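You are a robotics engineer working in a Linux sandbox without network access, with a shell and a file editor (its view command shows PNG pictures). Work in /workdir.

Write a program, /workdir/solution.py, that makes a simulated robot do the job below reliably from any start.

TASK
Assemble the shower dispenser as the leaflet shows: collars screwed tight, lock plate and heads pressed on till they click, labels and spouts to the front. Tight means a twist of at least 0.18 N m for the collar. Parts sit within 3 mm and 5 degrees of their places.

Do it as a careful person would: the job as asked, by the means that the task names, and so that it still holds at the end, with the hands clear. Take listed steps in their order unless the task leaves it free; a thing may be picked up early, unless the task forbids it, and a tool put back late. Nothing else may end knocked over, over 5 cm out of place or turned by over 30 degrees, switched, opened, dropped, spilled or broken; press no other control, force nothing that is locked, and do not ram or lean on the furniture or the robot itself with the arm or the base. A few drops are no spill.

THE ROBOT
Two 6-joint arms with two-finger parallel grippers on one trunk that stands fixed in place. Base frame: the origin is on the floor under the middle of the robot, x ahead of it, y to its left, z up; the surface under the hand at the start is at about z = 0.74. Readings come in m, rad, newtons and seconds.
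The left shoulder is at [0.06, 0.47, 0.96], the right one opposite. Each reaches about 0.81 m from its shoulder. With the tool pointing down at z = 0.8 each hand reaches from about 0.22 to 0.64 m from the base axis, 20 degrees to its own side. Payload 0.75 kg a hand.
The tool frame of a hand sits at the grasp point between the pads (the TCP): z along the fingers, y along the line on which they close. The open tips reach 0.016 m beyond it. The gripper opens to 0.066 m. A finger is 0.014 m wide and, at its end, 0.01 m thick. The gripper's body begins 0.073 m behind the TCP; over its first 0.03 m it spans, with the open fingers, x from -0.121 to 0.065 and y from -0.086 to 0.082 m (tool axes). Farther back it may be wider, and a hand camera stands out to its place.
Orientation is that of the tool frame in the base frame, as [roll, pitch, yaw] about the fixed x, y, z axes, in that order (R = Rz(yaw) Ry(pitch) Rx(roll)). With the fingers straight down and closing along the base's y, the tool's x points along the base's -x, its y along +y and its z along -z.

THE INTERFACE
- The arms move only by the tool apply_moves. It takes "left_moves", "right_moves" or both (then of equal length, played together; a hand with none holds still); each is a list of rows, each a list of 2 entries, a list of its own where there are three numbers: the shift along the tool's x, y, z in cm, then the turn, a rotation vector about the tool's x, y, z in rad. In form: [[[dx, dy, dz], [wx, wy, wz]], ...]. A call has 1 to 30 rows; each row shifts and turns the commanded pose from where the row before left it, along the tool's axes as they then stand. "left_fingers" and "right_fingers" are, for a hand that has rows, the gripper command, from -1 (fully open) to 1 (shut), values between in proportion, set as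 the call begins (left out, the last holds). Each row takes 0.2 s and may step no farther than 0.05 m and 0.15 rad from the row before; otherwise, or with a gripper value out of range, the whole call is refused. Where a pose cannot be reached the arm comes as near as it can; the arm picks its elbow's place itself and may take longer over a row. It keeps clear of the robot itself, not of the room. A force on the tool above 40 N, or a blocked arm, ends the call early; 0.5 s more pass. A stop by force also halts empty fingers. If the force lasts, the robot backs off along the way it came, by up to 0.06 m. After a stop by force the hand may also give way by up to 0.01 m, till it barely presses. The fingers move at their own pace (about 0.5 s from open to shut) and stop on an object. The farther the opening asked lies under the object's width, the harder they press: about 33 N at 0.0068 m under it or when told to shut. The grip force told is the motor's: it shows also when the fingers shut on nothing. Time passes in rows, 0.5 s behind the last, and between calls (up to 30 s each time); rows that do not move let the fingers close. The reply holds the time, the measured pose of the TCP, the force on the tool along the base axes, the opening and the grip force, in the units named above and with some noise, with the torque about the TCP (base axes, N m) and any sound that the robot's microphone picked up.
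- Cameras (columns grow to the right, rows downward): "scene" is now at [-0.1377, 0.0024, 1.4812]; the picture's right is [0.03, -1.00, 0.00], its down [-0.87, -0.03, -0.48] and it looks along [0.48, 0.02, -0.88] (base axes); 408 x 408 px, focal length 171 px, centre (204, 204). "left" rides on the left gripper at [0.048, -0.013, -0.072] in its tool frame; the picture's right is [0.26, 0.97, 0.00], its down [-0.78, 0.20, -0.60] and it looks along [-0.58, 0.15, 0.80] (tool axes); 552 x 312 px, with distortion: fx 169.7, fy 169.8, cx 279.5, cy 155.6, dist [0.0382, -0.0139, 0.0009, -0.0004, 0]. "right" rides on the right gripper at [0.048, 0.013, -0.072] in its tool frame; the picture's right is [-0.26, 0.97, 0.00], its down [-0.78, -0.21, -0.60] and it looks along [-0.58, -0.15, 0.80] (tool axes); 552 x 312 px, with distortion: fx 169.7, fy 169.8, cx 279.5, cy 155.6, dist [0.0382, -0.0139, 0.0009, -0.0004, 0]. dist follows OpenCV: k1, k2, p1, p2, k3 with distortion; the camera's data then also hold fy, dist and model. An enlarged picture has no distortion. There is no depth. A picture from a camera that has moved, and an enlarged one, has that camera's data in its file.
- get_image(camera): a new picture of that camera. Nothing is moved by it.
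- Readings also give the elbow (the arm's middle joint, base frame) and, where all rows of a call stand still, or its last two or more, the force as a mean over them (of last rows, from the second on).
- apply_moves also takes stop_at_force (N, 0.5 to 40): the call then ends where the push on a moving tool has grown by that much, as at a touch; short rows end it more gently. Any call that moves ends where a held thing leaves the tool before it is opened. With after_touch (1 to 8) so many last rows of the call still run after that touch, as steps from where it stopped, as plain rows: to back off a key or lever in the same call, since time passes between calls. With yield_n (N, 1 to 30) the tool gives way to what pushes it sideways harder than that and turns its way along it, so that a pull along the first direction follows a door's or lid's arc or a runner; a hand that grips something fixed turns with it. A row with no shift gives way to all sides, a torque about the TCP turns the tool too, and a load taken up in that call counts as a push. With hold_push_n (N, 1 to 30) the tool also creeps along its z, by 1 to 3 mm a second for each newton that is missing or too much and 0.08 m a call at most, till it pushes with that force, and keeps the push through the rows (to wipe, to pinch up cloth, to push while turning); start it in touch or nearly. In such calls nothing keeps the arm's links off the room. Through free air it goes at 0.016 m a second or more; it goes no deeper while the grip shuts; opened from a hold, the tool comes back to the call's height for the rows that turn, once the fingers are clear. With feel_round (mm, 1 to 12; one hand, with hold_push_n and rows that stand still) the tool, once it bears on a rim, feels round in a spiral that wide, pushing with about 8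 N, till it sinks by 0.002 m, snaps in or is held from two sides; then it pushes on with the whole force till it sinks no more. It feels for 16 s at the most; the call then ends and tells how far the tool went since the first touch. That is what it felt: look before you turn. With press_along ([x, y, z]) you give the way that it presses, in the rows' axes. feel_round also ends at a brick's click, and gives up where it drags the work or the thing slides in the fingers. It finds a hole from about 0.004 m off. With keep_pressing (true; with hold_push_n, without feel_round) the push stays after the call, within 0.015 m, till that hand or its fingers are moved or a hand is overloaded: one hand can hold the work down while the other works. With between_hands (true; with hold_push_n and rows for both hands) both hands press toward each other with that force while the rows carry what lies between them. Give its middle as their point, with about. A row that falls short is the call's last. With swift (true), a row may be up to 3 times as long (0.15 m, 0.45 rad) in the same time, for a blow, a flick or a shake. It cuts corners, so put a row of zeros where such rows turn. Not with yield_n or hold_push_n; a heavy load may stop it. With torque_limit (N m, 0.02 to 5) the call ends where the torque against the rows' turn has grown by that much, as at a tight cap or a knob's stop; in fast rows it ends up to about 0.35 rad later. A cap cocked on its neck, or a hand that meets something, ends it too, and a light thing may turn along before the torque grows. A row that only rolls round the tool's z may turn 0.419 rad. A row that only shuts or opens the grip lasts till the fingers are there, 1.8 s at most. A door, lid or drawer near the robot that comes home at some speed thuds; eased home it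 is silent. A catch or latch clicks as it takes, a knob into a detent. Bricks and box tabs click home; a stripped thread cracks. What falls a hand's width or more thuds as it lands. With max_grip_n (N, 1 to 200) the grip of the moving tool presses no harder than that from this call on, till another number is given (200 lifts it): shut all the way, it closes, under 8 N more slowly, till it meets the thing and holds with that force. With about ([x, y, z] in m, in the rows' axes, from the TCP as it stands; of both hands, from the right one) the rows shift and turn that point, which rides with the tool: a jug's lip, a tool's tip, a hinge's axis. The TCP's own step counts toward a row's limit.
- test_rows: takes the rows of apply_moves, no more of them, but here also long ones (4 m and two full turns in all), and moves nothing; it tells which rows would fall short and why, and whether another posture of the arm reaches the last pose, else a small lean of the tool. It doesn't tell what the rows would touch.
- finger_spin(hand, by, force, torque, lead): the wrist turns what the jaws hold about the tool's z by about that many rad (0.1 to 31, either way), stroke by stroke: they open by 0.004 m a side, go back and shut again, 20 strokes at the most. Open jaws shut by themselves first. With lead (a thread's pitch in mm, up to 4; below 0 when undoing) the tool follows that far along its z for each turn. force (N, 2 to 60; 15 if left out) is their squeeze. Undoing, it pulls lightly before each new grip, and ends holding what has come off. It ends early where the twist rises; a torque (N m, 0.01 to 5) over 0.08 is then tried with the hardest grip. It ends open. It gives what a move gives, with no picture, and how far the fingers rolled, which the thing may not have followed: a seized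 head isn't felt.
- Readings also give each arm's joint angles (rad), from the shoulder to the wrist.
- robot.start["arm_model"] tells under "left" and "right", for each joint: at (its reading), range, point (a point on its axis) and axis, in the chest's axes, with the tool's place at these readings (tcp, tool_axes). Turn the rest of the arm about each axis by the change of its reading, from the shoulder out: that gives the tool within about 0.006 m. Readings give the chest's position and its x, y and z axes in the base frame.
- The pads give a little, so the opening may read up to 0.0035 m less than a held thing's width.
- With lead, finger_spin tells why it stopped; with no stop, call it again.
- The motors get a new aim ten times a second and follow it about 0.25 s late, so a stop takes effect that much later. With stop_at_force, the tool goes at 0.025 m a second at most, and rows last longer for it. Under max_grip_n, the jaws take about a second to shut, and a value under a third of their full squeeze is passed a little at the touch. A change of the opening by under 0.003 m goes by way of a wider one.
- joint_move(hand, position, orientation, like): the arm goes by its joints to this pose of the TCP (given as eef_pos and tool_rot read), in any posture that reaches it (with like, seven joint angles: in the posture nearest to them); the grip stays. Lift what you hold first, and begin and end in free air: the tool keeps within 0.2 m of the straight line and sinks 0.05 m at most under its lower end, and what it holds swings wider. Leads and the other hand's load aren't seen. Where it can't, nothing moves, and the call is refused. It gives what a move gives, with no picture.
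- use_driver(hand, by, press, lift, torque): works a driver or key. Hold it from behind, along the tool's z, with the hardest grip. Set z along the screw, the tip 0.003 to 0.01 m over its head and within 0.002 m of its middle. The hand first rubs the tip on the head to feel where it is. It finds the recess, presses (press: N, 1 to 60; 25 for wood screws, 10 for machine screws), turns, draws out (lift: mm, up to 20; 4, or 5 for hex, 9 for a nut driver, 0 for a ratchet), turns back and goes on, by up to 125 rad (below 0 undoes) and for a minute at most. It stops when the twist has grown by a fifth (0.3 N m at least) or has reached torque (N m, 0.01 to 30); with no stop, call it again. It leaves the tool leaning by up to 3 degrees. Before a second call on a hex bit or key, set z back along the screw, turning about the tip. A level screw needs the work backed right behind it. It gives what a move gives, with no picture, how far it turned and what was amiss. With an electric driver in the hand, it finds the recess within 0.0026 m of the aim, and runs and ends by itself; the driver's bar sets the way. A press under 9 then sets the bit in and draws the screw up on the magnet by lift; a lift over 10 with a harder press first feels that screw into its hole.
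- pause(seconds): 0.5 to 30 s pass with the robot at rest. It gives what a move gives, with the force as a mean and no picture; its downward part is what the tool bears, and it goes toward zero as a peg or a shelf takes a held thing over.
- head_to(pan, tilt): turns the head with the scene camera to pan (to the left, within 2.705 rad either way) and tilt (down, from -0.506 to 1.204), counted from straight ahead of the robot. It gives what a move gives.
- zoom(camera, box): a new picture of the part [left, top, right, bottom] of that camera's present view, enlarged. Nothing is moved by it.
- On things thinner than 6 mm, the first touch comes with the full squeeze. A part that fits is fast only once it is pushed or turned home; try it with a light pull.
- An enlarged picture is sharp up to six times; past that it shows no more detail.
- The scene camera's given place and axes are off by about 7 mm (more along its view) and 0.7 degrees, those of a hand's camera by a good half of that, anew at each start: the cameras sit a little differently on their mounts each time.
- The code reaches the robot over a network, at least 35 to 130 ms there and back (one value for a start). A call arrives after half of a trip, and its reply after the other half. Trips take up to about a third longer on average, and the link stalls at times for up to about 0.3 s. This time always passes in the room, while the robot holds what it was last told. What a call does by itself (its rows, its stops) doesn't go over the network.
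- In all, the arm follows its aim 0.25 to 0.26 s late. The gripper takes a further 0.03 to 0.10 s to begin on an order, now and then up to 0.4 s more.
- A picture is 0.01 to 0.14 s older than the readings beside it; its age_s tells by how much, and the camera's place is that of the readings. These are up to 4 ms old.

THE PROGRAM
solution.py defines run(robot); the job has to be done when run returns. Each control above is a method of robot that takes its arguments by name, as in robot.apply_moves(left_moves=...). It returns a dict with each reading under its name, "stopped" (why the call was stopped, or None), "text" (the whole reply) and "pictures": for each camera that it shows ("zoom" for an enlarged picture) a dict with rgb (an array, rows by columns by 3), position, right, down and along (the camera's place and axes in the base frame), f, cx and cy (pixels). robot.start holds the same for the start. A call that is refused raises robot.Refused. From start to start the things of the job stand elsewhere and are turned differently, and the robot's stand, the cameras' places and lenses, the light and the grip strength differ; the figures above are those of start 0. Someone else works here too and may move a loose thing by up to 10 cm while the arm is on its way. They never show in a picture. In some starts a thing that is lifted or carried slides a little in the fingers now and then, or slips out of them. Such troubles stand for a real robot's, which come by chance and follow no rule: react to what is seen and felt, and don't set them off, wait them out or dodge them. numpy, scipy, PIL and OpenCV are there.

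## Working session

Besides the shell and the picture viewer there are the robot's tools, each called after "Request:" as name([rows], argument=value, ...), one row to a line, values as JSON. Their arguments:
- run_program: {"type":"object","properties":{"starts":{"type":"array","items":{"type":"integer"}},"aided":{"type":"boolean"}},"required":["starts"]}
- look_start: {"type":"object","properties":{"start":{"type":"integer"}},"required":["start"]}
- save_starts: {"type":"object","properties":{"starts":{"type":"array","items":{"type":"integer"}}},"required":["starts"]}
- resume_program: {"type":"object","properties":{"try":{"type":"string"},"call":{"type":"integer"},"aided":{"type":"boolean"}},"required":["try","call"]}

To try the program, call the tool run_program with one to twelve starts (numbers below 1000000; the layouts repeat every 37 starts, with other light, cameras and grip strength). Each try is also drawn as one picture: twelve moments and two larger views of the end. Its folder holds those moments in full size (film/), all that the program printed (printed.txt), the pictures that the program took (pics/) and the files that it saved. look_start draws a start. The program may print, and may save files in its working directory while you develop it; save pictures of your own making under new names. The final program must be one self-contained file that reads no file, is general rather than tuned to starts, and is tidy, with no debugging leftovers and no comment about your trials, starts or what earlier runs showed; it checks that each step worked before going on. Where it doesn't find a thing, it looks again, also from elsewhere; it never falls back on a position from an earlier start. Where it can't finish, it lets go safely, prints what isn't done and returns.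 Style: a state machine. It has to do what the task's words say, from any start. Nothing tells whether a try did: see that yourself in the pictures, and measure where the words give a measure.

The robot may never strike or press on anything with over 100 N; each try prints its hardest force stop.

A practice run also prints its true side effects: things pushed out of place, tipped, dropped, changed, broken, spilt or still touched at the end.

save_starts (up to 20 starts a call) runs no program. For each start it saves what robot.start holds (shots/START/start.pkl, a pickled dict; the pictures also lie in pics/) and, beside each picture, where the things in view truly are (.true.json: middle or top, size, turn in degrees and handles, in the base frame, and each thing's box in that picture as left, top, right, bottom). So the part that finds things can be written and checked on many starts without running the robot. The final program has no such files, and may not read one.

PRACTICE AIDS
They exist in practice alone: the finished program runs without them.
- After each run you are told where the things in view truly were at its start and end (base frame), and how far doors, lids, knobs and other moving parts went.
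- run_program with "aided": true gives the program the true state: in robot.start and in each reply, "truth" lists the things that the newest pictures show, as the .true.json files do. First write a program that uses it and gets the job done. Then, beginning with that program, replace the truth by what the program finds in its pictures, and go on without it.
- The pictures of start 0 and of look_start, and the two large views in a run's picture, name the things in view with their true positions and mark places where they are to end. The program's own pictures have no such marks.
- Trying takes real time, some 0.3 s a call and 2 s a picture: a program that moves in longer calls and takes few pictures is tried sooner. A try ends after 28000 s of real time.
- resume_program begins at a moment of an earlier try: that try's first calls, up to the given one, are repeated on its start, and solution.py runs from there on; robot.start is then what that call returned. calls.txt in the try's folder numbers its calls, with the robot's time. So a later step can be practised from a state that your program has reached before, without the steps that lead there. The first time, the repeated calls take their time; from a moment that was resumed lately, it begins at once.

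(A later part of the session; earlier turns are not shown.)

```bash
cd /workdir && cat src/h_plan.py
```

```text
# ---------------------------------------------------------------- where there is room for a hand, and ways to get there


def hand_points():
    """Points on the gripper's skin (mm), each with the way it moves as the fingers open."""
    rows = []
    for z, side in product((16, 9, 1, -9, -21, -34, -53, -73), (-1, 1)):
        half, thick = (np.interp(z, (-75, -34, 16), sizes) for sizes in ((30, 16.7, 6.5), (50, 22, 8)))
        rows += [(x, side * y, z, side) for x, y in ((-half, 1), (half, 1), (-half, thick), (0, thick), (half, thick))]
    bulk = [*product((-38, -13, 13, 38), np.linspace(-86, 86, 9), (-73,)),
            *product((-38, 38), np.linspace(-86, 86, 5), (-100, -125)), *product((0,), (-86, 86), (-100, -125)),
            *product((45, 65), (-30, 0, 30), (-65, -90)), *product((-62, -83, -104, -125), (-22, 22), (-92,)),
            *product((-125,), (-22, 22), (-120, -148, -175)), *(around(45, (-150, -185, -220, -245), 8) / MM)]
    table = np.array(rows + [(*point, 0) for point in bulk])
    return table[:, :3] * MM, table[:, 3]


HAND_POINTS, HAND_SIDES = hand_points()
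NEVER = 1e3


def tightness(gaps, least, ample):
    """Nothing where the smallest gap is ample (mm), 1 where it is the least allowed, and beyond that NEVER."""
    lack = (ample - gaps.min(-1) / MM) / (ample - least)
    return np.where(lack > 1, NEVER, np.maximum(lack, 0) ** 2)


class Room:
    """The solids that stand in the way."""

    def __init__(self, bodies):
        self.solids = []
        for body in bodies:
            pose, pad = body.pose, 0 if getattr(body, 'sure', True) else 5 * MM
            for solid in body.shape.solids:
                corners, normals = carry(pose, solid.corners), solid.planes[:, :3] @ pose[:3, :3].T
                if corners[:, 2].max() > 1 * MM:
                    planes = np.c_[normals, solid.planes[:, 3] - normals @ pose[:3, 3] - pad].astype(np.float32)
                    self.solids.append((corners.min(0), corners.max(0), planes))

    def gaps(self, P, most=35 * MM, lenience=1):
        """How far each point is from the solids and from the ground, where the gap counts so many times."""
        flat = np.ascontiguousarray(P.reshape(-1, 3).T, np.float32)
        gaps = np.minimum((flat[2] - ground(flat.T)) * lenience, most)
        for low, high, planes in self.solids:
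            near = np.flatnonzero((flat[1] > low[1] - most) & (flat[1] < high[1] + most) & (flat[2] < high[2] + most))
            near = near[np.abs(flat[0, near] - (low[0] + high[0]) / 2) < (high[0] - low[0]) / 2 + most]
            gaps[near] = np.minimum(gaps[near], (planes[:, :3] @ flat[:, near] + planes[:, 3:]).max(0))
        return gaps.reshape(P.shape[:-1])

    def hand_gaps(self, arm, tools, q, widths, lenience=1):
        """The gaps at the fingers, and at the rest of the hand and the forearm."""
        finger = HAND_SIDES != 0
        local = HAND_POINTS[finger] + np.multiply.outer(np.multiply.outer(widths, HAND_SIDES[finger] / 2), Y)
        elbow, wrist = np.moveaxis(carry(arm.mount, forward(q)[1][:, 2:4]), 1, 0)
        forearm = elbow[:, None] + np.linspace(0, 1, 7)[:, None] * (wrist - elbow)[:, None]
        return (self.gaps(carry(tools, local), lenience=lenience),
                np.c_[self.gaps(carry(tools, HAND_POINTS[~finger])), self.gaps(forearm, 80 * MM) - 45 * MM])

    def strain(self, arm, tools, widths):
        """What speaks against each of many poses of the tool: its reach, its tilt and how close things are."""
        shape, tools = tools.shape[:-2], tools.reshape(-1, 4, 4)
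        widths = np.broadcast_to(widths, shape).ravel()
        costs, tilt = np.full(len(tools), NEVER), np.pi - lean(tools)
        hopeful = np.flatnonzero((tilt < 100 * DEG) & (backward(inv(arm.mount) @ tools)[1] > -0.2))
        for chunk in np.array_split(hopeful, len(hopeful) // 3000 + 1):
            q, play = arm.posture(tools[chunk], 1)
            chunk, q, play = chunk[play > 0.1], q[play > 0.1], play[play > 0.1]
            fingers, bulk = self.hand_gaps(arm, tools[chunk], q, widths[chunk], 3)
            costs[chunk] = (np.maximum((0.5 - play) / 0.35, 0) ** 2 + (tilt[chunk] / (55 * DEG)) ** 2
                            + 1.5 * tightness(fingers, 1.5, 9) + 1.5 * tightness(bulk, 6, 28))
        return costs.reshape(shape)

    def route(self, arm, goal, load=None):
        """Postures that lead to a goal posture over all that is in the way, or None."""
        def raised(q, height, pull):
            pose = arm.pose(q)
            inward = unit((arm.mount[:3, 3] - pose[:3, 3]) * (1, 1, 0))
            q, play = arm.posture(frame(p=max(height - pose[2, 3], 0) * Z + pull * inward) @ pose, 1)
            return q if play > 0.02 else None

        def gaps_along(path):
            tools = arm.pose(path)
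            parts = list(self.hand_gaps(arm, tools, path, np.full(len(path), arm.width)))
            if load is not None:
                parts.append(self.gaps(carry(tools @ load.local, load.kind.skin)))
            return np.min([part.min(1) for part in parts], 0)

        best, least = None, NEVER
        ends = gaps_along(np.array([arm.q, goal]))
        for height, pull in product((0, 0.12, 0.16, 0.2, 0.24, 0.29, 0.35, 0.42), (0, 0.04, 0.1)):
            vias = [raised(q, height, pull) for q in (arm.q, goal)]
            if any(via is None for via in vias):
                continue
            knots, path = [arm.q, *vias, goal], []
            for a, b in zip(knots, knots[1:]):
                n = int(np.abs(b - a) @ vec(0.6, 0.6, 0.45, 0.2, 0.25, 0.12) / 0.015) + 1
                path.append(a + (b - a) * np.arange(1, n + 1)[:, None] / n)
            path = np.vstack(path)
            gaps, place = gaps_along(path), arm.pose(path)[:, :3, 3]
            aside = [length(place[:, :2] - place[k, :2]) + 0.1 * np.abs(place[:, 2] - place[k, 2]) for k in (0, -1)]
            aside[0] += 0.1 * np.abs(path - arm.q)[:, 3:].max(1)
            aside[1] += 0.1 * np.abs(path - goal)[:, 3:].max(1)
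            wanted = np.minimum(np.minimum(ends[0] + 0.5 * aside[0], ends[1] + 0.5 * aside[1]), 30 * MM)
            cost = 0.02 * len(path) + 2 * pull + 400 * max(0, (wanted - gaps).max())
            if gaps.min() > min(*ends, 8 * MM) - 2 * MM and cost < least:
                best, least = path, cost
        return best


# ---------------------------------------------------------------- grasps, and moves from grasp to release


class Grasps:
    """The ways to hold a kind of part, and how far behind them the hand starts (mm). A part that looks the same
    after a turn has twins of each."""

    def __init__(self, twins, back):
        self.twins, self.back = spin(Z, np.arange(twins) * 2 * np.pi / twins), back * MM
        self.taken, self.held = np.zeros((2, 0, 4, 4))
        self.widths, self.openings, self.costs, self.risks = np.zeros((4, 0))

    def add(self, width, yaws, point, tilts, depth, cost, skews=((0, 0),), rights=False, risk=0):
        """Pinches of a width (mm) for each turn about the part's z, at a point in the turned axes, for each tilt about
        the closing line; the point lies at a depth beyond the TCP. A skew turns the closing line about x and z, and
        the part either stays so or rights itself between the pads. The risk counts where it is put in its seat so."""
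        for yaw, tilt, (about_x, about_z) in product(yaws, tilts, skews):
            pinch, skew = spin(Z, yaw * DEG) @ shift(*vec(*point) * MM), vec(about_x, 0, about_z) * DEG
            tool = frame(DOWN) @ spin(Y, tilt * DEG) @ shift(z=-depth * MM)
            taken = pinch @ frame(turn(skew)) @ tool
            self.taken, self.held = np.vstack([self.taken, [taken]]), np.vstack([self.held, [pinch @ tool if rights else taken]])
            self.widths, self.costs = np.r_[self.widths, width * MM], np.r_[self.costs, cost + 5 * length(skew)]
            self.risks = np.r_[self.risks, risk]
        self.openings = np.minimum(self.widths + 17 * MM, OPEN)


def fan(most, step):
    return np.arange(-most, most + 1, step)


def list_grasps():
    quarters = (0, 90, 180, 270)
    grasps = BOTTLE.grasps = Grasps(1, 60)
    grasps.add(50, quarters, (0, 0, 70), fan(90, 10), 0, 0)
    grasps.add(50, quarters, (0, 0, 48), fan(110, 10), 3, 0.5)
    grasps.add(23.8, range(0, 360, 45), (0, 0, 102), fan(60, 20), 7, 1.4)
    for side, level in product((-1, 1), (16, 36, 58, 78)):
        grasps.add(50, quarters, (14 * side, 0, level), side * np.arange(84, 133, 6), 8, 1.5, product(fan(12, 12), repeat=2), True)
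    grasps = PUMP.grasps = Grasps(24, 45)
    grasps.add(12, (0,), (0, 0, 13), fan(90, 10), 8, 0)
    grasps = COLLAR.grasps = Grasps(24, 45)
    grasps.add(32, (0,), (0, 0, 11), (0,), 8, 0)
    grasps.add(32, (0,), (0, 0, 11), fan(90, 10), 8, 0.4)
    grasps = PLATE.grasps = Grasps(2, 45)
    for place in (-108, -96, -64, -32, 0, 32, 64, 96, 108):
        cost = abs(place) / 80
        grasps.add(46, (90,), (place, 0, 2.5), fan(50, 10), 10, cost)
        grasps.add(46, (90,), (place, 0, 2.5), (0,), 14.4, cost + 1)
        grasps.add(46, (90,), (place, 0, 2.5), fan(45, 5), 9, cost + 1.5, product((-9, 9), (0,)))
    grasps = HEAD.grasps = Grasps(1, 45)
    for yaw, risk in ((180, 0), (0, 3)):
        grasps.add(24.5, (yaw,), (0, 0, 15), fan(70, 10), 7, 0, risk=risk)
        for aside in (14, 28):
            grasps.add(24.5, (yaw - aside, yaw + aside), (0, 0, 15), fan(40, 10), 7, aside / 50, risk=risk)
    for side, depth in product((-1, 1), (8, 11)):
        grasps.add(52, (90 * side,), (0, 14 * side, 16), fan(130, 10), depth, depth / 8, product((0,), fan(9, 9)), risk=6)


list_grasps()


def ways_out(room, arm, tools, openings, back):
    """For poses of the tool, the best of three shifts that take the open fingers off a part, along the fingers or
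    more upward, and its cost."""
    y, z = tools[:, :3, 1], tools[:, :3, 2]
    costs, shifts = np.full(len(tools), NEVER), -back * z
    for share in (0, 0.5, 1):
        k = np.flatnonzero(costs > 3)
        way = back * unit(share * unit(Z - y[k] * y[k, 2:]) - (1 - share) * z[k])
        cost = share + np.max([room.strain(arm, frame(p=part * way) @ tools[k], openings[k]) for part in (0.3, 0.6, 1)], 0)
        turned = backward(inv(arm.mount) @ frame(p=way) @ tools[k])[0] - backward(inv(arm.mount) @ tools[k])[0]
        better = (cost < costs[k]) & (np.abs(turned).max(-1, initial=0) < 1.0)
        costs[k[better]], shifts[k[better]] = cost[better], way[better]
    return costs, shifts


def holding(room, arm, kind, poses, rises, ways):
    """For each pose of a part and each of some ways (grasp, width, opening) to hold it: the cost of coming to it or
    leaving it, open-handed and, laden, through some heights above it; and the twin that makes it least."""
    tools = poses[:, None, None] @ kind.grasps.twins[:, None] @ ways[0]
    widths, openings = (np.broadcast_to(way, tools.shape[:-2]) for way in ways[1:])
    costs = room.strain(arm, tools, openings)
    for rise in rises:
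        live = costs < NEVER
        costs[live] = np.maximum(costs[live], room.strain(arm, shift(z=rise) @ tools[live], widths[live]))
    live = costs < NEVER
    costs[live] = np.maximum(costs[live], ways_out(room, arm, tools[live], openings[live], kind.grasps.back)[0])
    return costs.min(1), costs.argmin(1)


class Spot:
    """A place to set a part down on the way."""

    on, rest, stations = None, 3 * MM, np.array([(25, 0)]) * MM

    def __init__(self, pose):
        self.pose = pose


class Move:
    """One part taken by one arm with one grasp to its seat, or to a spot where it is taken afresh."""

    def __init__(self, cost, arm, thing, seat, grasp, taken, placed):
        grasps = thing.kind.grasps
        self.cost, self.arm, self.thing, self.seat = cost, arm, thing, seat
        self.grasp, self.turn = grasps.twins[taken] @ grasps.taken[grasp], grasps.twins[placed] @ inv(grasps.twins[taken])
        self.righting = inv(grasps.held[grasp]) @ grasps.taken[grasp]
        self.width, self.opening = grasps.widths[grasp], grasps.openings[grasp]
        self.alike = length(offset(grasps.taken, grasps.taken[grasp]) * vec(20, 20, 20, 1, 1, 1)) < 0.4
        self.failures, self.outward = 0, Z

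    def blame(self):
        """Makes this arm, and grasps like this one, less likely to be chosen for the part again."""
        self.failures += 1
        self.thing.mishaps[self.arm] = self.thing.mishaps.get(self.arm, 0) + 0.3 + 0.7 * self.alike

    def taking(self, short=0.0):
        """The tool's pose at the grip, or short of it by so much."""
        return frame(p=short * self.outward) @ self.thing.pose @ self.grasp

    def has_room(self, world):
        return Room(world.bodies(but=self.thing)).strain(self.arm, self.taking(), self.opening) < NEVER

    def find_way_out(self, world, tool):
        room, back = Room(world.bodies(but=self.thing)), self.thing.kind.grasps.back
        self.outward = ways_out(room, self.arm, tool[None], vec(self.opening), back)[1][0] / back

    def placing(self, height):
        return shift(z=height) @ self.seat.pose @ self.turn @ inv(self.thing.local)

    def height(self):
        return self.thing.pose[2, 3] - self.seat.pose[2, 3]


def rise_from(room, thing):
    """How far a part has to be lifted straight up to come free."""
    rises = np.arange(20, 111, 10) * MM
    free = room.gaps(carry(shift(z=rises) @ thing.pose, thing.kind.skin)).min(1) > 2 * MM
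    return rises[free.argmax()] + 10 * MM


def resting_places(world, room, kind, count):
    """Poses in which a part can be set down, at roomy spots of the board: by turns near to both arms and to one."""
    spots = np.array([(x, y, 0) for x in range(-60, 171, 10) for y in range(-340, 341, 10)]) * MM
    space = room.gaps(spots[:, None] + np.outer((5, 30, 60, 90), Z) * MM, 60 * MM + kind.radius / 2, 100).min(1)
    reaches = np.sort([length((spots - arm.mount[:3, 3])[:, :2]) for arm in world.arms], 0)
    space[(space < 30 * MM) | (spots[:, 0] < BOARD[0] * MM + min(kind.radius, 50 * MM) - 5 * MM)] = -1
    chosen = []
    for k in range(count):
        chosen.append(spots[(space - 0.4 * np.maximum(reaches[k % 2] - 0.48, 0)).argmax()])
        space[length(spots - chosen[-1]) < 50 * MM] = -1
    poses = frame(p=np.array(chosen))[:, None, None] @ spin(Z, np.arange(0, 360, 20) * DEG)[:, None] @ kind.stands
    poses = kind.grounded((poses @ shift(*-kind.middle)).reshape(-1, 4, 4))
    return poses[room.gaps(carry(poses, kind.skin) + 2 * MM * Z, lenience=100).min(1) > 12 * MM]


def spot_for(world, move):
    """The handiest spot for a part as it is held."""
    room, tool = Room(world.bodies(but=move.thing)), inv(move.thing.local)
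    poses = resting_places(world, room, move.thing.kind, 12)
    costs = sum(room.strain(move.arm, shift(z=height) @ poses @ tool, move.opening) for height in (Spot.rest, 25 * MM, 50 * MM))
    if costs.min(initial=NEVER) >= NEVER:
        raise Trouble('no spot to set the %s down' % move.thing.name)
    return Spot(poses[costs.argmin()])


class Options:
    """The moves that are open for one part: what it costs each arm to take it with each of the promising grasps."""

    def __init__(self, world, thing):
        self.world, self.thing, self.kind, self.room = world, thing, thing.kind, Room(world.bodies(but=thing))
        grasps = self.kind.grasps
        taking, twins = self.costs(thing.pose[None], [rise_from(self.room, thing)], (grasps.taken, grasps.widths, grasps.openings))
        taking += grasps.costs + [[thing.mishaps.get(arm, 0) + 0 * grasps.costs] for arm in world.arms]
        self.which = np.union1d(np.flatnonzero(grasps.costs < 1.45), np.argsort(taking.min((0, 1)))[:40])
        self.taking, self.twins = taking[..., self.which], twins[..., self.which]
        self.ways = grasps.held[self.which], grasps.widths[self.which], grasps.openings[self.which]

    def costs(self, poses, rises, ways):
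        """Costs and twins by arm, pose and grasp."""
        return map(np.array, zip(*[holding(self.room, arm, self.kind, poses, rises, ways) for arm in self.world.arms]))

    def landing(self, seat):
        costs, turns = self.costs((shift(z=seat.rest) @ seat.pose)[None], [3 * MM, seat.stations[0, 0] - seat.rest], self.ways)
        return costs + self.kind.grasps.risks[self.which], turns

    def cheapest(self, costs, turns, seat_at):
        a, s, g = np.unravel_index(costs.argmin(), costs.shape)
        return Move(costs[a, s, g], self.world.arms[a], self.thing, seat_at(s), self.which[g], self.twins[a, 0, g], turns[a, s, g])

    def direct(self, seat):
        placing, turns = self.landing(seat)
        return self.cheapest(self.taking + placing + NEVER * (not self.thing.labelled()), turns, lambda _: seat)

    def staged(self, seat):
        """The first of the cheapest two or three moves that take the part to a seat by way of free spots."""
        stages = resting_places(self.world, self.room, self.kind, 6)
        if not len(stages) or self.taking.min() >= NEVER:
            return self.direct(seat)
        staying, turns = self.costs(shift(z=Spot.rest) @ stages, [30 * MM], self.ways)
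        onward = self.landing(seat)[0]
        for _ in range(2):
            left = (staying + onward + self.kind.grasps.costs[self.which]).min((0, 2))[:, None] + 2.5
            onward = np.minimum(onward, (staying + left).min(1, keepdims=True))
        return self.cheapest(self.taking + staying + left, turns, lambda s: Spot(stages[s]))


def best_move(world, things, seats):
    """Shares the parts out to the seats so that all the moves are easy, and gives the easiest of them, or None."""
    options = {thing: Options(world, thing) for thing in things}
    moves = {(thing, seat): options[thing].direct(seat) for thing in things for seat in seats if seat.takes(thing)}
    shares = [list(zip(things, order)) for order in permutations(seats, len(things))]
    share = min((share for share in shares if all(pair in moves for pair in share)),
                key=lambda share: sum(min(moves[pair].cost, 7) for pair in share))
    choices = [moves[pair] for pair in share]
    for thing, seat in share:
        if min(move.cost for move in choices) > 5.5:
            choices.append(options[thing].staged(seat))
    move = min(choices, key=lambda move: move.cost)
    return move if move.cost < NEVER else None


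def viewpoint(world, points, sides=(), cone=50 * DEG, shun=()):
    """An arm and a pose of its tool from which its camera sees the points well: if given, from within a cone round
    one of some sides, and not from near some places."""
    room, middle, options = Room(world.bodies()), points.mean(0), []
    blockers = [body for body in world.bodies() if body.shape.outside(carry(inv(body.pose), middle)) > 3 * MM]
    for arm in world.arms:
        n = 30000
        turns = spin(Z, RANDOM.uniform(-np.pi, np.pi, n)) @ frame(turn(RANDOM.normal(0, (0.15, 0.35, 0), (n, 3))) @ DOWN)
        tools = frame(p=middle) @ turns @ shift(RANDOM.uniform(0.02, 0.16, n), 0, -RANDOM.uniform(0.04, 0.22, n))
        eyes = (tools @ arm.camera.local)[:, :3, 3]
        aslant = np.arccos((unit(eyes - middle) @ np.transpose(sides)).max(1)) if len(sides) else np.zeros(n)
        costs = 10 * np.maximum(aslant - cone, 0)
        some = np.argsort(costs, kind='stable')[:2500]
        tools, eyes, costs = tools[some], eyes[some], costs[some]
        costs += room.strain(arm, tools, OPEN) + 4 * length(eyes - middle)
        costs += 0.2 * np.abs(arm.posture(tools, 1)[0] - arm.q).sum(1)
        costs += 0.8 * any(not other.parked for other in world.arms if other is not arm)
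        for eye in shun:
            costs += 3 * np.exp(-(length(eyes - eye) / 0.08) ** 2)
        for k in np.argsort(costs)[:40]:
            if costs[k] < NEVER:
                fingers = [Body(finger.shape, tools[k] @ finger.local, blur=4 * MM) for finger in arm.fingers]
                hidden = np.mean(ranges(blockers + fingers, eyes[k], unit(points - eyes[k])) < length(points - eyes[k]))
                gaps = room.hand_gaps(arm, tools[k][None], arm.posture(tools[k][None])[0], vec(OPEN))[0]
                options.append((costs[k] + 6 * hidden + tightness(gaps[0], 12, 30), arm, tools[k]))
    cost, arm, tool = min(options, key=lambda option: option[0], default=(NEVER, None, None))
    return (arm, tool) if cost < NEVER else (None, None)
```

```bash
cd /workdir && cat src/i_skills.py
```

```text
# ---------------------------------------------------------------- what the hands do


def load_of(world, arm):
    return next((thing for thing in world.things if thing.parent is arm.tool), None)


def travel(world, arm, q, width=None):
    """Takes the tool, and what it holds, over all that is in the way to a posture."""
    load = load_of(world, arm)
    path = Room(world.bodies(but=load)).route(arm, q, load)
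    if path is None:
        raise Trouble('no free way for the %s hand' % arm.side)
    path = np.vstack([arm.q, path])
    steps = offset(forward(path[:-1])[0], forward(path[1:])[0])
    way = np.r_[0, np.cumsum(np.maximum(length(steps[:, :3]) / (30 * MM), length(steps[:, 3:]) / 0.13))]
    stops = np.linspace(0, way[-1], int(way[-1]) + 2)[1:]
    path = np.transpose([np.interp(stops, way, joint) for joint in path.T])
    for leg in np.array_split(path, len(path) // 10 + 1):
        if not arm.follow(leg, width):
            raise Trouble('the %s arm was stopped on its way' % arm.side)


def park(world, arms):
    for arm in arms:
        if not arm.parked:
            travel(world, arm, arm.parking)


def bring(world, arm, goal, width=None):
    """Travels to a pose of the tool with the other arm out of the way. An arm that has not yet been seen
    against the board goes by way of a look at the bracket."""
    park(world, [other for other in world.arms if other is not arm])
    if not len(arm.drift.postures):
        get_bearings(world, arm)
    q, play = arm.posture(goal)
    if play < 0:
        raise Trouble('out of reach of the %s hand' % arm.side)
    travel(world, arm, q, width)


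def get_bearings(world, arm):
    tilt, yaw, x, y, z = ((0, 50, 0.07, 0.12, 0.23), (0, 20, 0.12, 0.2, 0.25), (-15, 70, 0.03, 0.16, 0.22))[arm.attempts % 3]
    arm.attempts += 1
    goal = frame(turn(-arm.sign * yaw * DEG * Z) @ DOWN, (x, arm.sign * y, z)) @ spin(Y, tilt * DEG)
    for _ in range(30):
        if arm.posture(goal)[1] < 0.3:
            goal = frame(p=0.01 * unit((arm.mount[:3, 3] - goal[:3, 3]) * (1, 1, 0))) @ goal
    travel(world, arm, arm.posture(goal)[0], OPEN)
    if not (arm.calibrated or world.calibrate(arm)):
        raise Trouble('the %s camera does not make out the fingers' % arm.side)
    world.look(arm)


def examine(world, arm, thing):
    """Looks at a part; where it is not as expected, seeks it close by, or turned in its seat. Tells whether it has
    stayed put."""
    before = thing.pose
    views = world.look(arm, [thing])
    if thing.seat:
        if thing.credit < GOOD:
            turned = on_holder(thing, views, world.bodies(but=thing) + arm.fingers, thing.seat.pose)
            thing.credit, thing.local = max(turned, (thing.credit, thing.local), key=lambda result: result[0])
        return thing.credit > 0.2
    if thing.credit < GOOD:
        world.find(thing, views, thing.kind.centre(before), 0.13, (thing.credit, thing.local))
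        if thing.found and apart(thing.kind, thing.pose, before) > 4 * MM:
            world.look(arm, [thing])
    thing.found = thing.sure = thing.credit > FAIR
    if not thing.found:
        world.phantoms.append(thing.kind.centre(before))
    return thing.found and apart(thing.kind, thing.pose, before) < 8 * MM


def grasp(world, move):
    """Goes to a part and grips it. Tells whether the part was still where the move expected it."""
    arm, thing, back = move.arm, move.thing, move.thing.kind.grasps.back
    move.find_way_out(world, move.taking())
    bring(world, arm, move.taking(back), move.opening)
    if not (examine(world, arm, thing) and move.has_room(world)):
        return False
    arm.settle(move.taking(back), across=2 * MM, height=5 * MM, angle=1.5 * DEG)
    arm.glide(move.taking(14 * MM))
    if not (examine(world, arm, thing) and move.has_room(world)):
        arm.glide(frame(p=(back - 14 * MM) * move.outward) @ arm.pose())
        return False
    arm.settle(move.taking(14 * MM), height=4 * MM)
    arm.glide(move.taking())
    if -arm.miss(move.taking())[0] @ move.outward > 5 * MM:
        raise Trouble('the fingers have met something beside the %s' % thing.name)
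    arm.settle(move.taking(), across=1.2 * MM, tries=3)
    if not arm.grip(move.width):
        raise Trouble('the %s did not come into the fingers' % thing.name)
    return True


def pick_up(world, move):
    """Takes the gripped part as riding with the tool, centred between the pads, and lifts it free."""
    thing, skew = move.thing, lean(move.righting) / DEG / 4
    thing.attach(move.arm.tool)
    thing.local = move.righting @ thing.local
    thing.local = shift(y=-(thing.local @ move.grasp @ inv(move.righting))[1, 3]) @ thing.local
    thing.doubt = spread(*vec(1.5, 0.7, 1.5, 1.5, 2.5, 1.5) + skew)
    lift(world, move.arm, thing)


def lift(world, arm, thing):
    arm.glide(shift(z=rise_from(Room(world.bodies(but=thing)), thing)) @ arm.pose())


def watch(world, move, points=None):
    """Looks at the held part, and at the part that it is to go on."""
    return world.look(move.arm, [move.thing] + [move.seat.on] * isinstance(move.seat.on, Thing), points)


def aim(world, move, station, aside=np.zeros(3)):
    """Holds the part at a station over its seat, looking and correcting till it is centred."""
    arm, thing, seat = move.arm, move.thing, move.seat
    height, level = seat.stations[station]
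    across, angle = (0.6 * MM, min(0.8 * DEG, 0.8 * MM / thing.kind.bounds[1, 1])) if station else (1.5 * MM, 1.2 * DEG)
    for _ in range(4):
        closely = station and thing.kind is not HEAD
        shown = around(thing.kind.bounds[1, 0] / MM, (level / MM,), 4) if closely else thing.kind.hull
        watch(world, move, np.vstack([carry(thing.pose, shown), seat.pose[:3, 3] + (level + height - 8 * MM) * Z]))
        goal, point = frame(p=aside) @ move.placing(height), carry(thing.local, (0, 0, level))
        away, askew = arm.miss(goal, point)
        if length(away[:2]) < across and length(askew) < 1.2 * angle:
            return
        if arm.settle(goal, point, 0.8 * across, 2 * MM, angle) and length(away[:2]) < 3 * across and length(askew) < 2 * DEG:
            return
    if length(arm.miss(goal, point)[0][:2]) > 3 * MM:
        raise Trouble('the %s cannot be brought over its place' % thing.name)


def deliver(world, move):
    bring(world, move.arm, move.placing(move.seat.stations[0, 0]))
    for station, (height, _) in enumerate(move.seat.stations):
        if station:
            move.arm.glide(move.placing(height))
        aim(world, move, station)


def sink(move, aside=np.zeros(3)):
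    """Lowers the part in short steps till it rests or is caught. Gives how far above its seat it has stayed."""
    arm, rest = move.arm, move.seat.rest
    beyond = 0 if move.thing.kind is PLATE else 4 * MM
    height, stalls = move.height(), 0
    while stalls < 2 and height > rest - beyond + 1.5 * MM:
        goal = max(height - (8 if height > rest + 12 * MM else 6) * MM - 2 * MM * stalls, rest - beyond)
        arm.glide(frame(p=aside) @ move.placing(goal), touch=True)
        height, before = move.height(), height
        stalls = (2 if height < rest + 2 * MM else stalls + 1) if before - height < 0.5 * (before - goal) else 0
    return height


def insert(world, move):
    """Lowers the part into its seat; where it catches on the way, lifts it, aims afresh and tries again."""
    arm, thing, seat = move.arm, move.thing, move.seat
    aside, clicks = np.zeros(3), arm.clicks
    for attempt in range(5):
        height = sink(move, aside)
        if thing.kind is HEAD and height > seat.rest + 4 * MM:
            arm.feel()
            height = move.height()
        if arm.clicks > clicks:
            return
        if height < seat.rest + 5 * MM:
            watch(world, move)
            if seat.misfit(thing)[1] < seat.rest + 4 * MM:
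                return
        aside = min(attempt, 2) * 0.5 * MM * vec(np.cos(2.4 * attempt), np.sin(2.4 * attempt), 0)
        arm.glide(move.placing(seat.stations[1, 0]))
        aim(world, move, 1, aside)
    raise Trouble('the %s does not go into its place' % thing.name)


def back_off(world, move):
    move.arm.open(move.opening)
    move.find_way_out(world, move.arm.pose())
    move.arm.glide(frame(p=move.thing.kind.grasps.back * move.outward) @ move.arm.pose())


def let_go(world, move):
    move.thing.attach(None)
    move.thing.doubt = spread(1, 1, 1.5, 1, 1, 1)
    if move.thing.fast:
        move.seat.fill(move.thing)
    back_off(world, move)


def withdraw(world, arm):
    """After a mishap: takes a hand out from among the parts, with its load if it still has one."""
    load = load_of(world, arm)
    if load and arm.width < 4 * MM:
        load.attach(None)
        load.found = load.sure = False
        arm.held_width, load = 0.0, None
    if load:
        load.doubt = SLID
        lift(world, arm, load)
    else:
        if arm.shut and arm.width > 2 * MM:
            arm.open(arm.width + 14 * MM)
        room, tool = Room(world.bodies()), arm.pose()
        if room.hand_gaps(arm, tool[None], arm.q[None], vec(arm.width))[0].min() < 15 * MM:
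            arm.glide(frame(p=45 * MM * unit(Z - tool[:3, 1] * tool[2, 1])) @ tool)


# ---------------------------------------------------------------- pressing a part home, and turning a spout to the front

MOST_FORCE = 32


def fingertips(thing, yaws, tilts):
    """Poses of the tool that have the tips of the fingers on top of a part."""
    top = frame(p=carry(thing.pose, thing.kind.bounds[1] * Z)) @ spin(Z, heading(thing.pose) + yaws)
    return top @ frame(DOWN) @ spin(Y, tilts) @ shift(z=-16 * MM)


def press_home(world, seat):
    """Presses on the top of the plate or a head with the fingertips. It is fast if it clicks or is seen to be down."""
    thing, room = seat.part, Room(world.bodies(but=seat.part))
    width, step = (52 * MM, 180) if thing.kind is PLATE else (6 * MM, 30)
    turns = np.array(list(product(range(0, 360, step), fan(30, 10)))) * DEG
    tools = fingertips(thing, *turns.T)
    costs = np.array([room.strain(arm, tools, width) + room.strain(arm, shift(z=50 * MM) @ tools, width) for arm in world.arms])
    a, k = np.unravel_index((costs + 2 * np.abs(turns[:, 1])).argmin(), costs.shape)
    arm = world.arms[a]
    bring(world, arm, shift(z=50 * MM) @ fingertips(thing, *turns[k]), width)
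    for height, lower in ((50, 8), (8, -1)):
        world.look(arm, [thing])
        arm.settle(shift(z=height * MM) @ fingertips(thing, *turns[k]), (0, 0, 16 * MM), 1.5 * MM, 3 * MM)
        arm.glide(shift(z=lower * MM) @ fingertips(thing, *turns[k]), touch=lower < 0)
    thing.fast = arm.press(MOST_FORCE)
    thing.doubt = spread(0.5, 0.5, 2, 1, 1, 0.5)
    arm.glide(shift(z=45 * MM) @ arm.pose())
    world.look(arm, [thing])
    thing.fast |= seat.holds(thing) and thing.credit > GOOD and seat.misfit(thing)[1] < 0.9 * MM


def swivel(world, seat):
    head = seat.part
    move = Options(world, head).direct(seat)
    if move.cost >= NEVER or not grasp(world, move):
        raise Trouble('the %s cannot be gripped' % seat.name)
    arm, axis = move.arm, frame(p=head.pose[:3, 3])
    turning = spin(Z, -seat.yaw())
    arm.glide(axis @ turning @ inv(axis) @ arm.pose(), touch=True)
    head.local, head.doubt = head.local @ turning, spread(0.5, 0.5, 0.5, 1, 1, 5)
    back_off(world, move)
    examine(world, arm, head)


# ---------------------------------------------------------------- screwing a collar tight

PITCH = 3.2 * MM
TIGHT = 0.31
COLLAR_OPENING = 45 * MM
BACK = shift(z=-38 * MM)


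def collar_grasp(collar, angles, tilt):
    return frame(p=collar.pose[:3, 3] + 11 * MM * Z) @ spin(Z, angles) @ frame(DOWN) @ spin(Y, tilt) @ shift(z=-8 * MM)


def plan_stroke(world, collar, at_hand):
    """The arm, the tool's tilt and its first and last angle about the collar that make the longest clockwise turn."""
    room, angles, options = Room(world.bodies(but=collar)), -np.arange(0, 720, 6) * DEG, []
    for arm, tilt in product(world.arms, vec(0, 6, -6, 12, -12, 20, -20, 30, -30) * DEG):
        tools = collar_grasp(collar, angles, tilt)
        q, play = arm.posture(tools)
        free = (room.strain(arm, tools, COLLAR_OPENING) < NEVER) & (play > 0.17) & (arm.posture(tools @ BACK)[1] > 0.08)
        breaks = np.flatnonzero(np.r_[True, ~(free[1:] & free[:-1]) | (np.abs(np.diff(q, axis=0)).max(1) > 0.25), True])
        k = np.diff(breaks).argmax()
        first, last = angles[breaks[k]], angles[breaks[k + 1] - 1]
        ease = min(np.median(play[breaks[k]:breaks[k + 1]]), 0.5)
        merit = first - last - 6 * abs(tilt) + 4 * ease + 0.8 * (arm is at_hand) - 2 * collar.mishaps.get((arm, tilt), 0)
        if first - last > 0.6:
            options.append((merit, arm, tilt, first, last))
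    if not options:
        raise Trouble('no hand can turn the collar')
    return max(options, key=lambda option: option[0])[1:]


def screw(arm, collar, tilt, first, angles, push=4 * MM, wait=0):
    """Takes the tool round the collar's axis through some angles, following the thread with a light push."""
    tools = shift(z=(angles - first) * PITCH / (2 * np.pi) - push) @ collar_grasp(collar, angles, tilt)
    if not arm.follow(arm.posture(tools)[0], touch=True, wait=wait):
        raise Trouble('the %s hand was stopped at the collar' % arm.side)
    return angles[-1]


def stroke(arm, seat, tilt, first, last):
    """Turns the held collar: briskly while it is well above its seat, then step by step, feeling the twist, and
    by little steps where that rises. Tells whether it has come tight, and the angle reached."""
    collar, angle, strong = seat.part, first, 0
    brisk = max(last, first - (seat.misfit(collar)[1] - 1.5 * MM) * 2 * np.pi / PITCH)
    if brisk < first - 0.2:
        angle = screw(arm, collar, tilt, first, np.arange(first - 0.13, brisk - 0.07, -0.13))
    while angle > last + 0.03 and arm.width > arm.held_width - 2 * MM:
        near = arm.twist > 0.14
        angle = screw(arm, collar, tilt, first, vec(angle - (0.04 if near else 0.12)), wait=2 * near)
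        strong += arm.twist > 0.7 * TIGHT
        if arm.twist > (1 if near else 1.3) * TIGHT or strong > 5:
            return True, angle
    return False, angle


def swing(arm, collar, tilt, start, end):
    """Takes the open fingers round the collar."""
    angles = np.linspace(start, end, int(abs(end - start) / 0.14) + 2)
    if not arm.follow(arm.posture(collar_grasp(collar, angles, tilt))[0]):
        raise Trouble('the %s hand was stopped beside the collar' % arm.side)


def tighten(world, seat, at_hand):
    """Screws the collar down stroke by stroke, with a look before each grip; where it binds above its seat, turns it
    back."""
    collar, bottle = seat.part, seat.on
    arm, tilt, first, last = plan_stroke(world, collar, at_hand)
    collar.mishaps[arm, tilt] = collar.mishaps.get((arm, tilt), 0) + 1
    bring(world, arm, collar_grasp(collar, first, tilt) @ BACK, COLLAR_OPENING)
    world.look(arm, [collar, bottle])
    arm.settle(collar_grasp(collar, first, tilt) @ BACK, across=2 * MM, height=4 * MM, angle=1.5 * DEG)
    arm.glide(collar_grasp(collar, first, tilt))
    turned, tight = 0.0, False
    while not tight and turned < 4.5 * 2 * np.pi:
        world.look(arm, [collar, bottle])
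        if not seat.holds(collar):
            break
        arm.settle(collar_grasp(collar, first, tilt), across=0.8 * MM)
        if not arm.grip(32 * MM):
            raise Trouble('the collar did not come into the fingers')
        height = arm.pose()[2, 3]
        tight, angle = stroke(arm, seat, tilt, first, last)
        turned += first - angle
        collar.local = shift(z=arm.pose()[2, 3] - height) @ collar.local
        collar.doubt = spread(0.7, 0.7, 1.5, 1, 1, 1)
        arm.open(COLLAR_OPENING)
        if not tight:
            swing(arm, collar, tilt, angle, first)
    world.look(arm, [collar, bottle])
    if tight and seat.misfit(collar)[1] > 2.5 * MM:
        swing(arm, collar, tilt, angle, last)
        arm.grip(32 * MM)
        screw(arm, collar, tilt, last, np.arange(last, first, 0.1), 0.0)
        arm.open(COLLAR_OPENING)
        tight, collar.doubt = False, JOLTED
    collar.fast = tight
    arm.glide(arm.pose() @ BACK)
```

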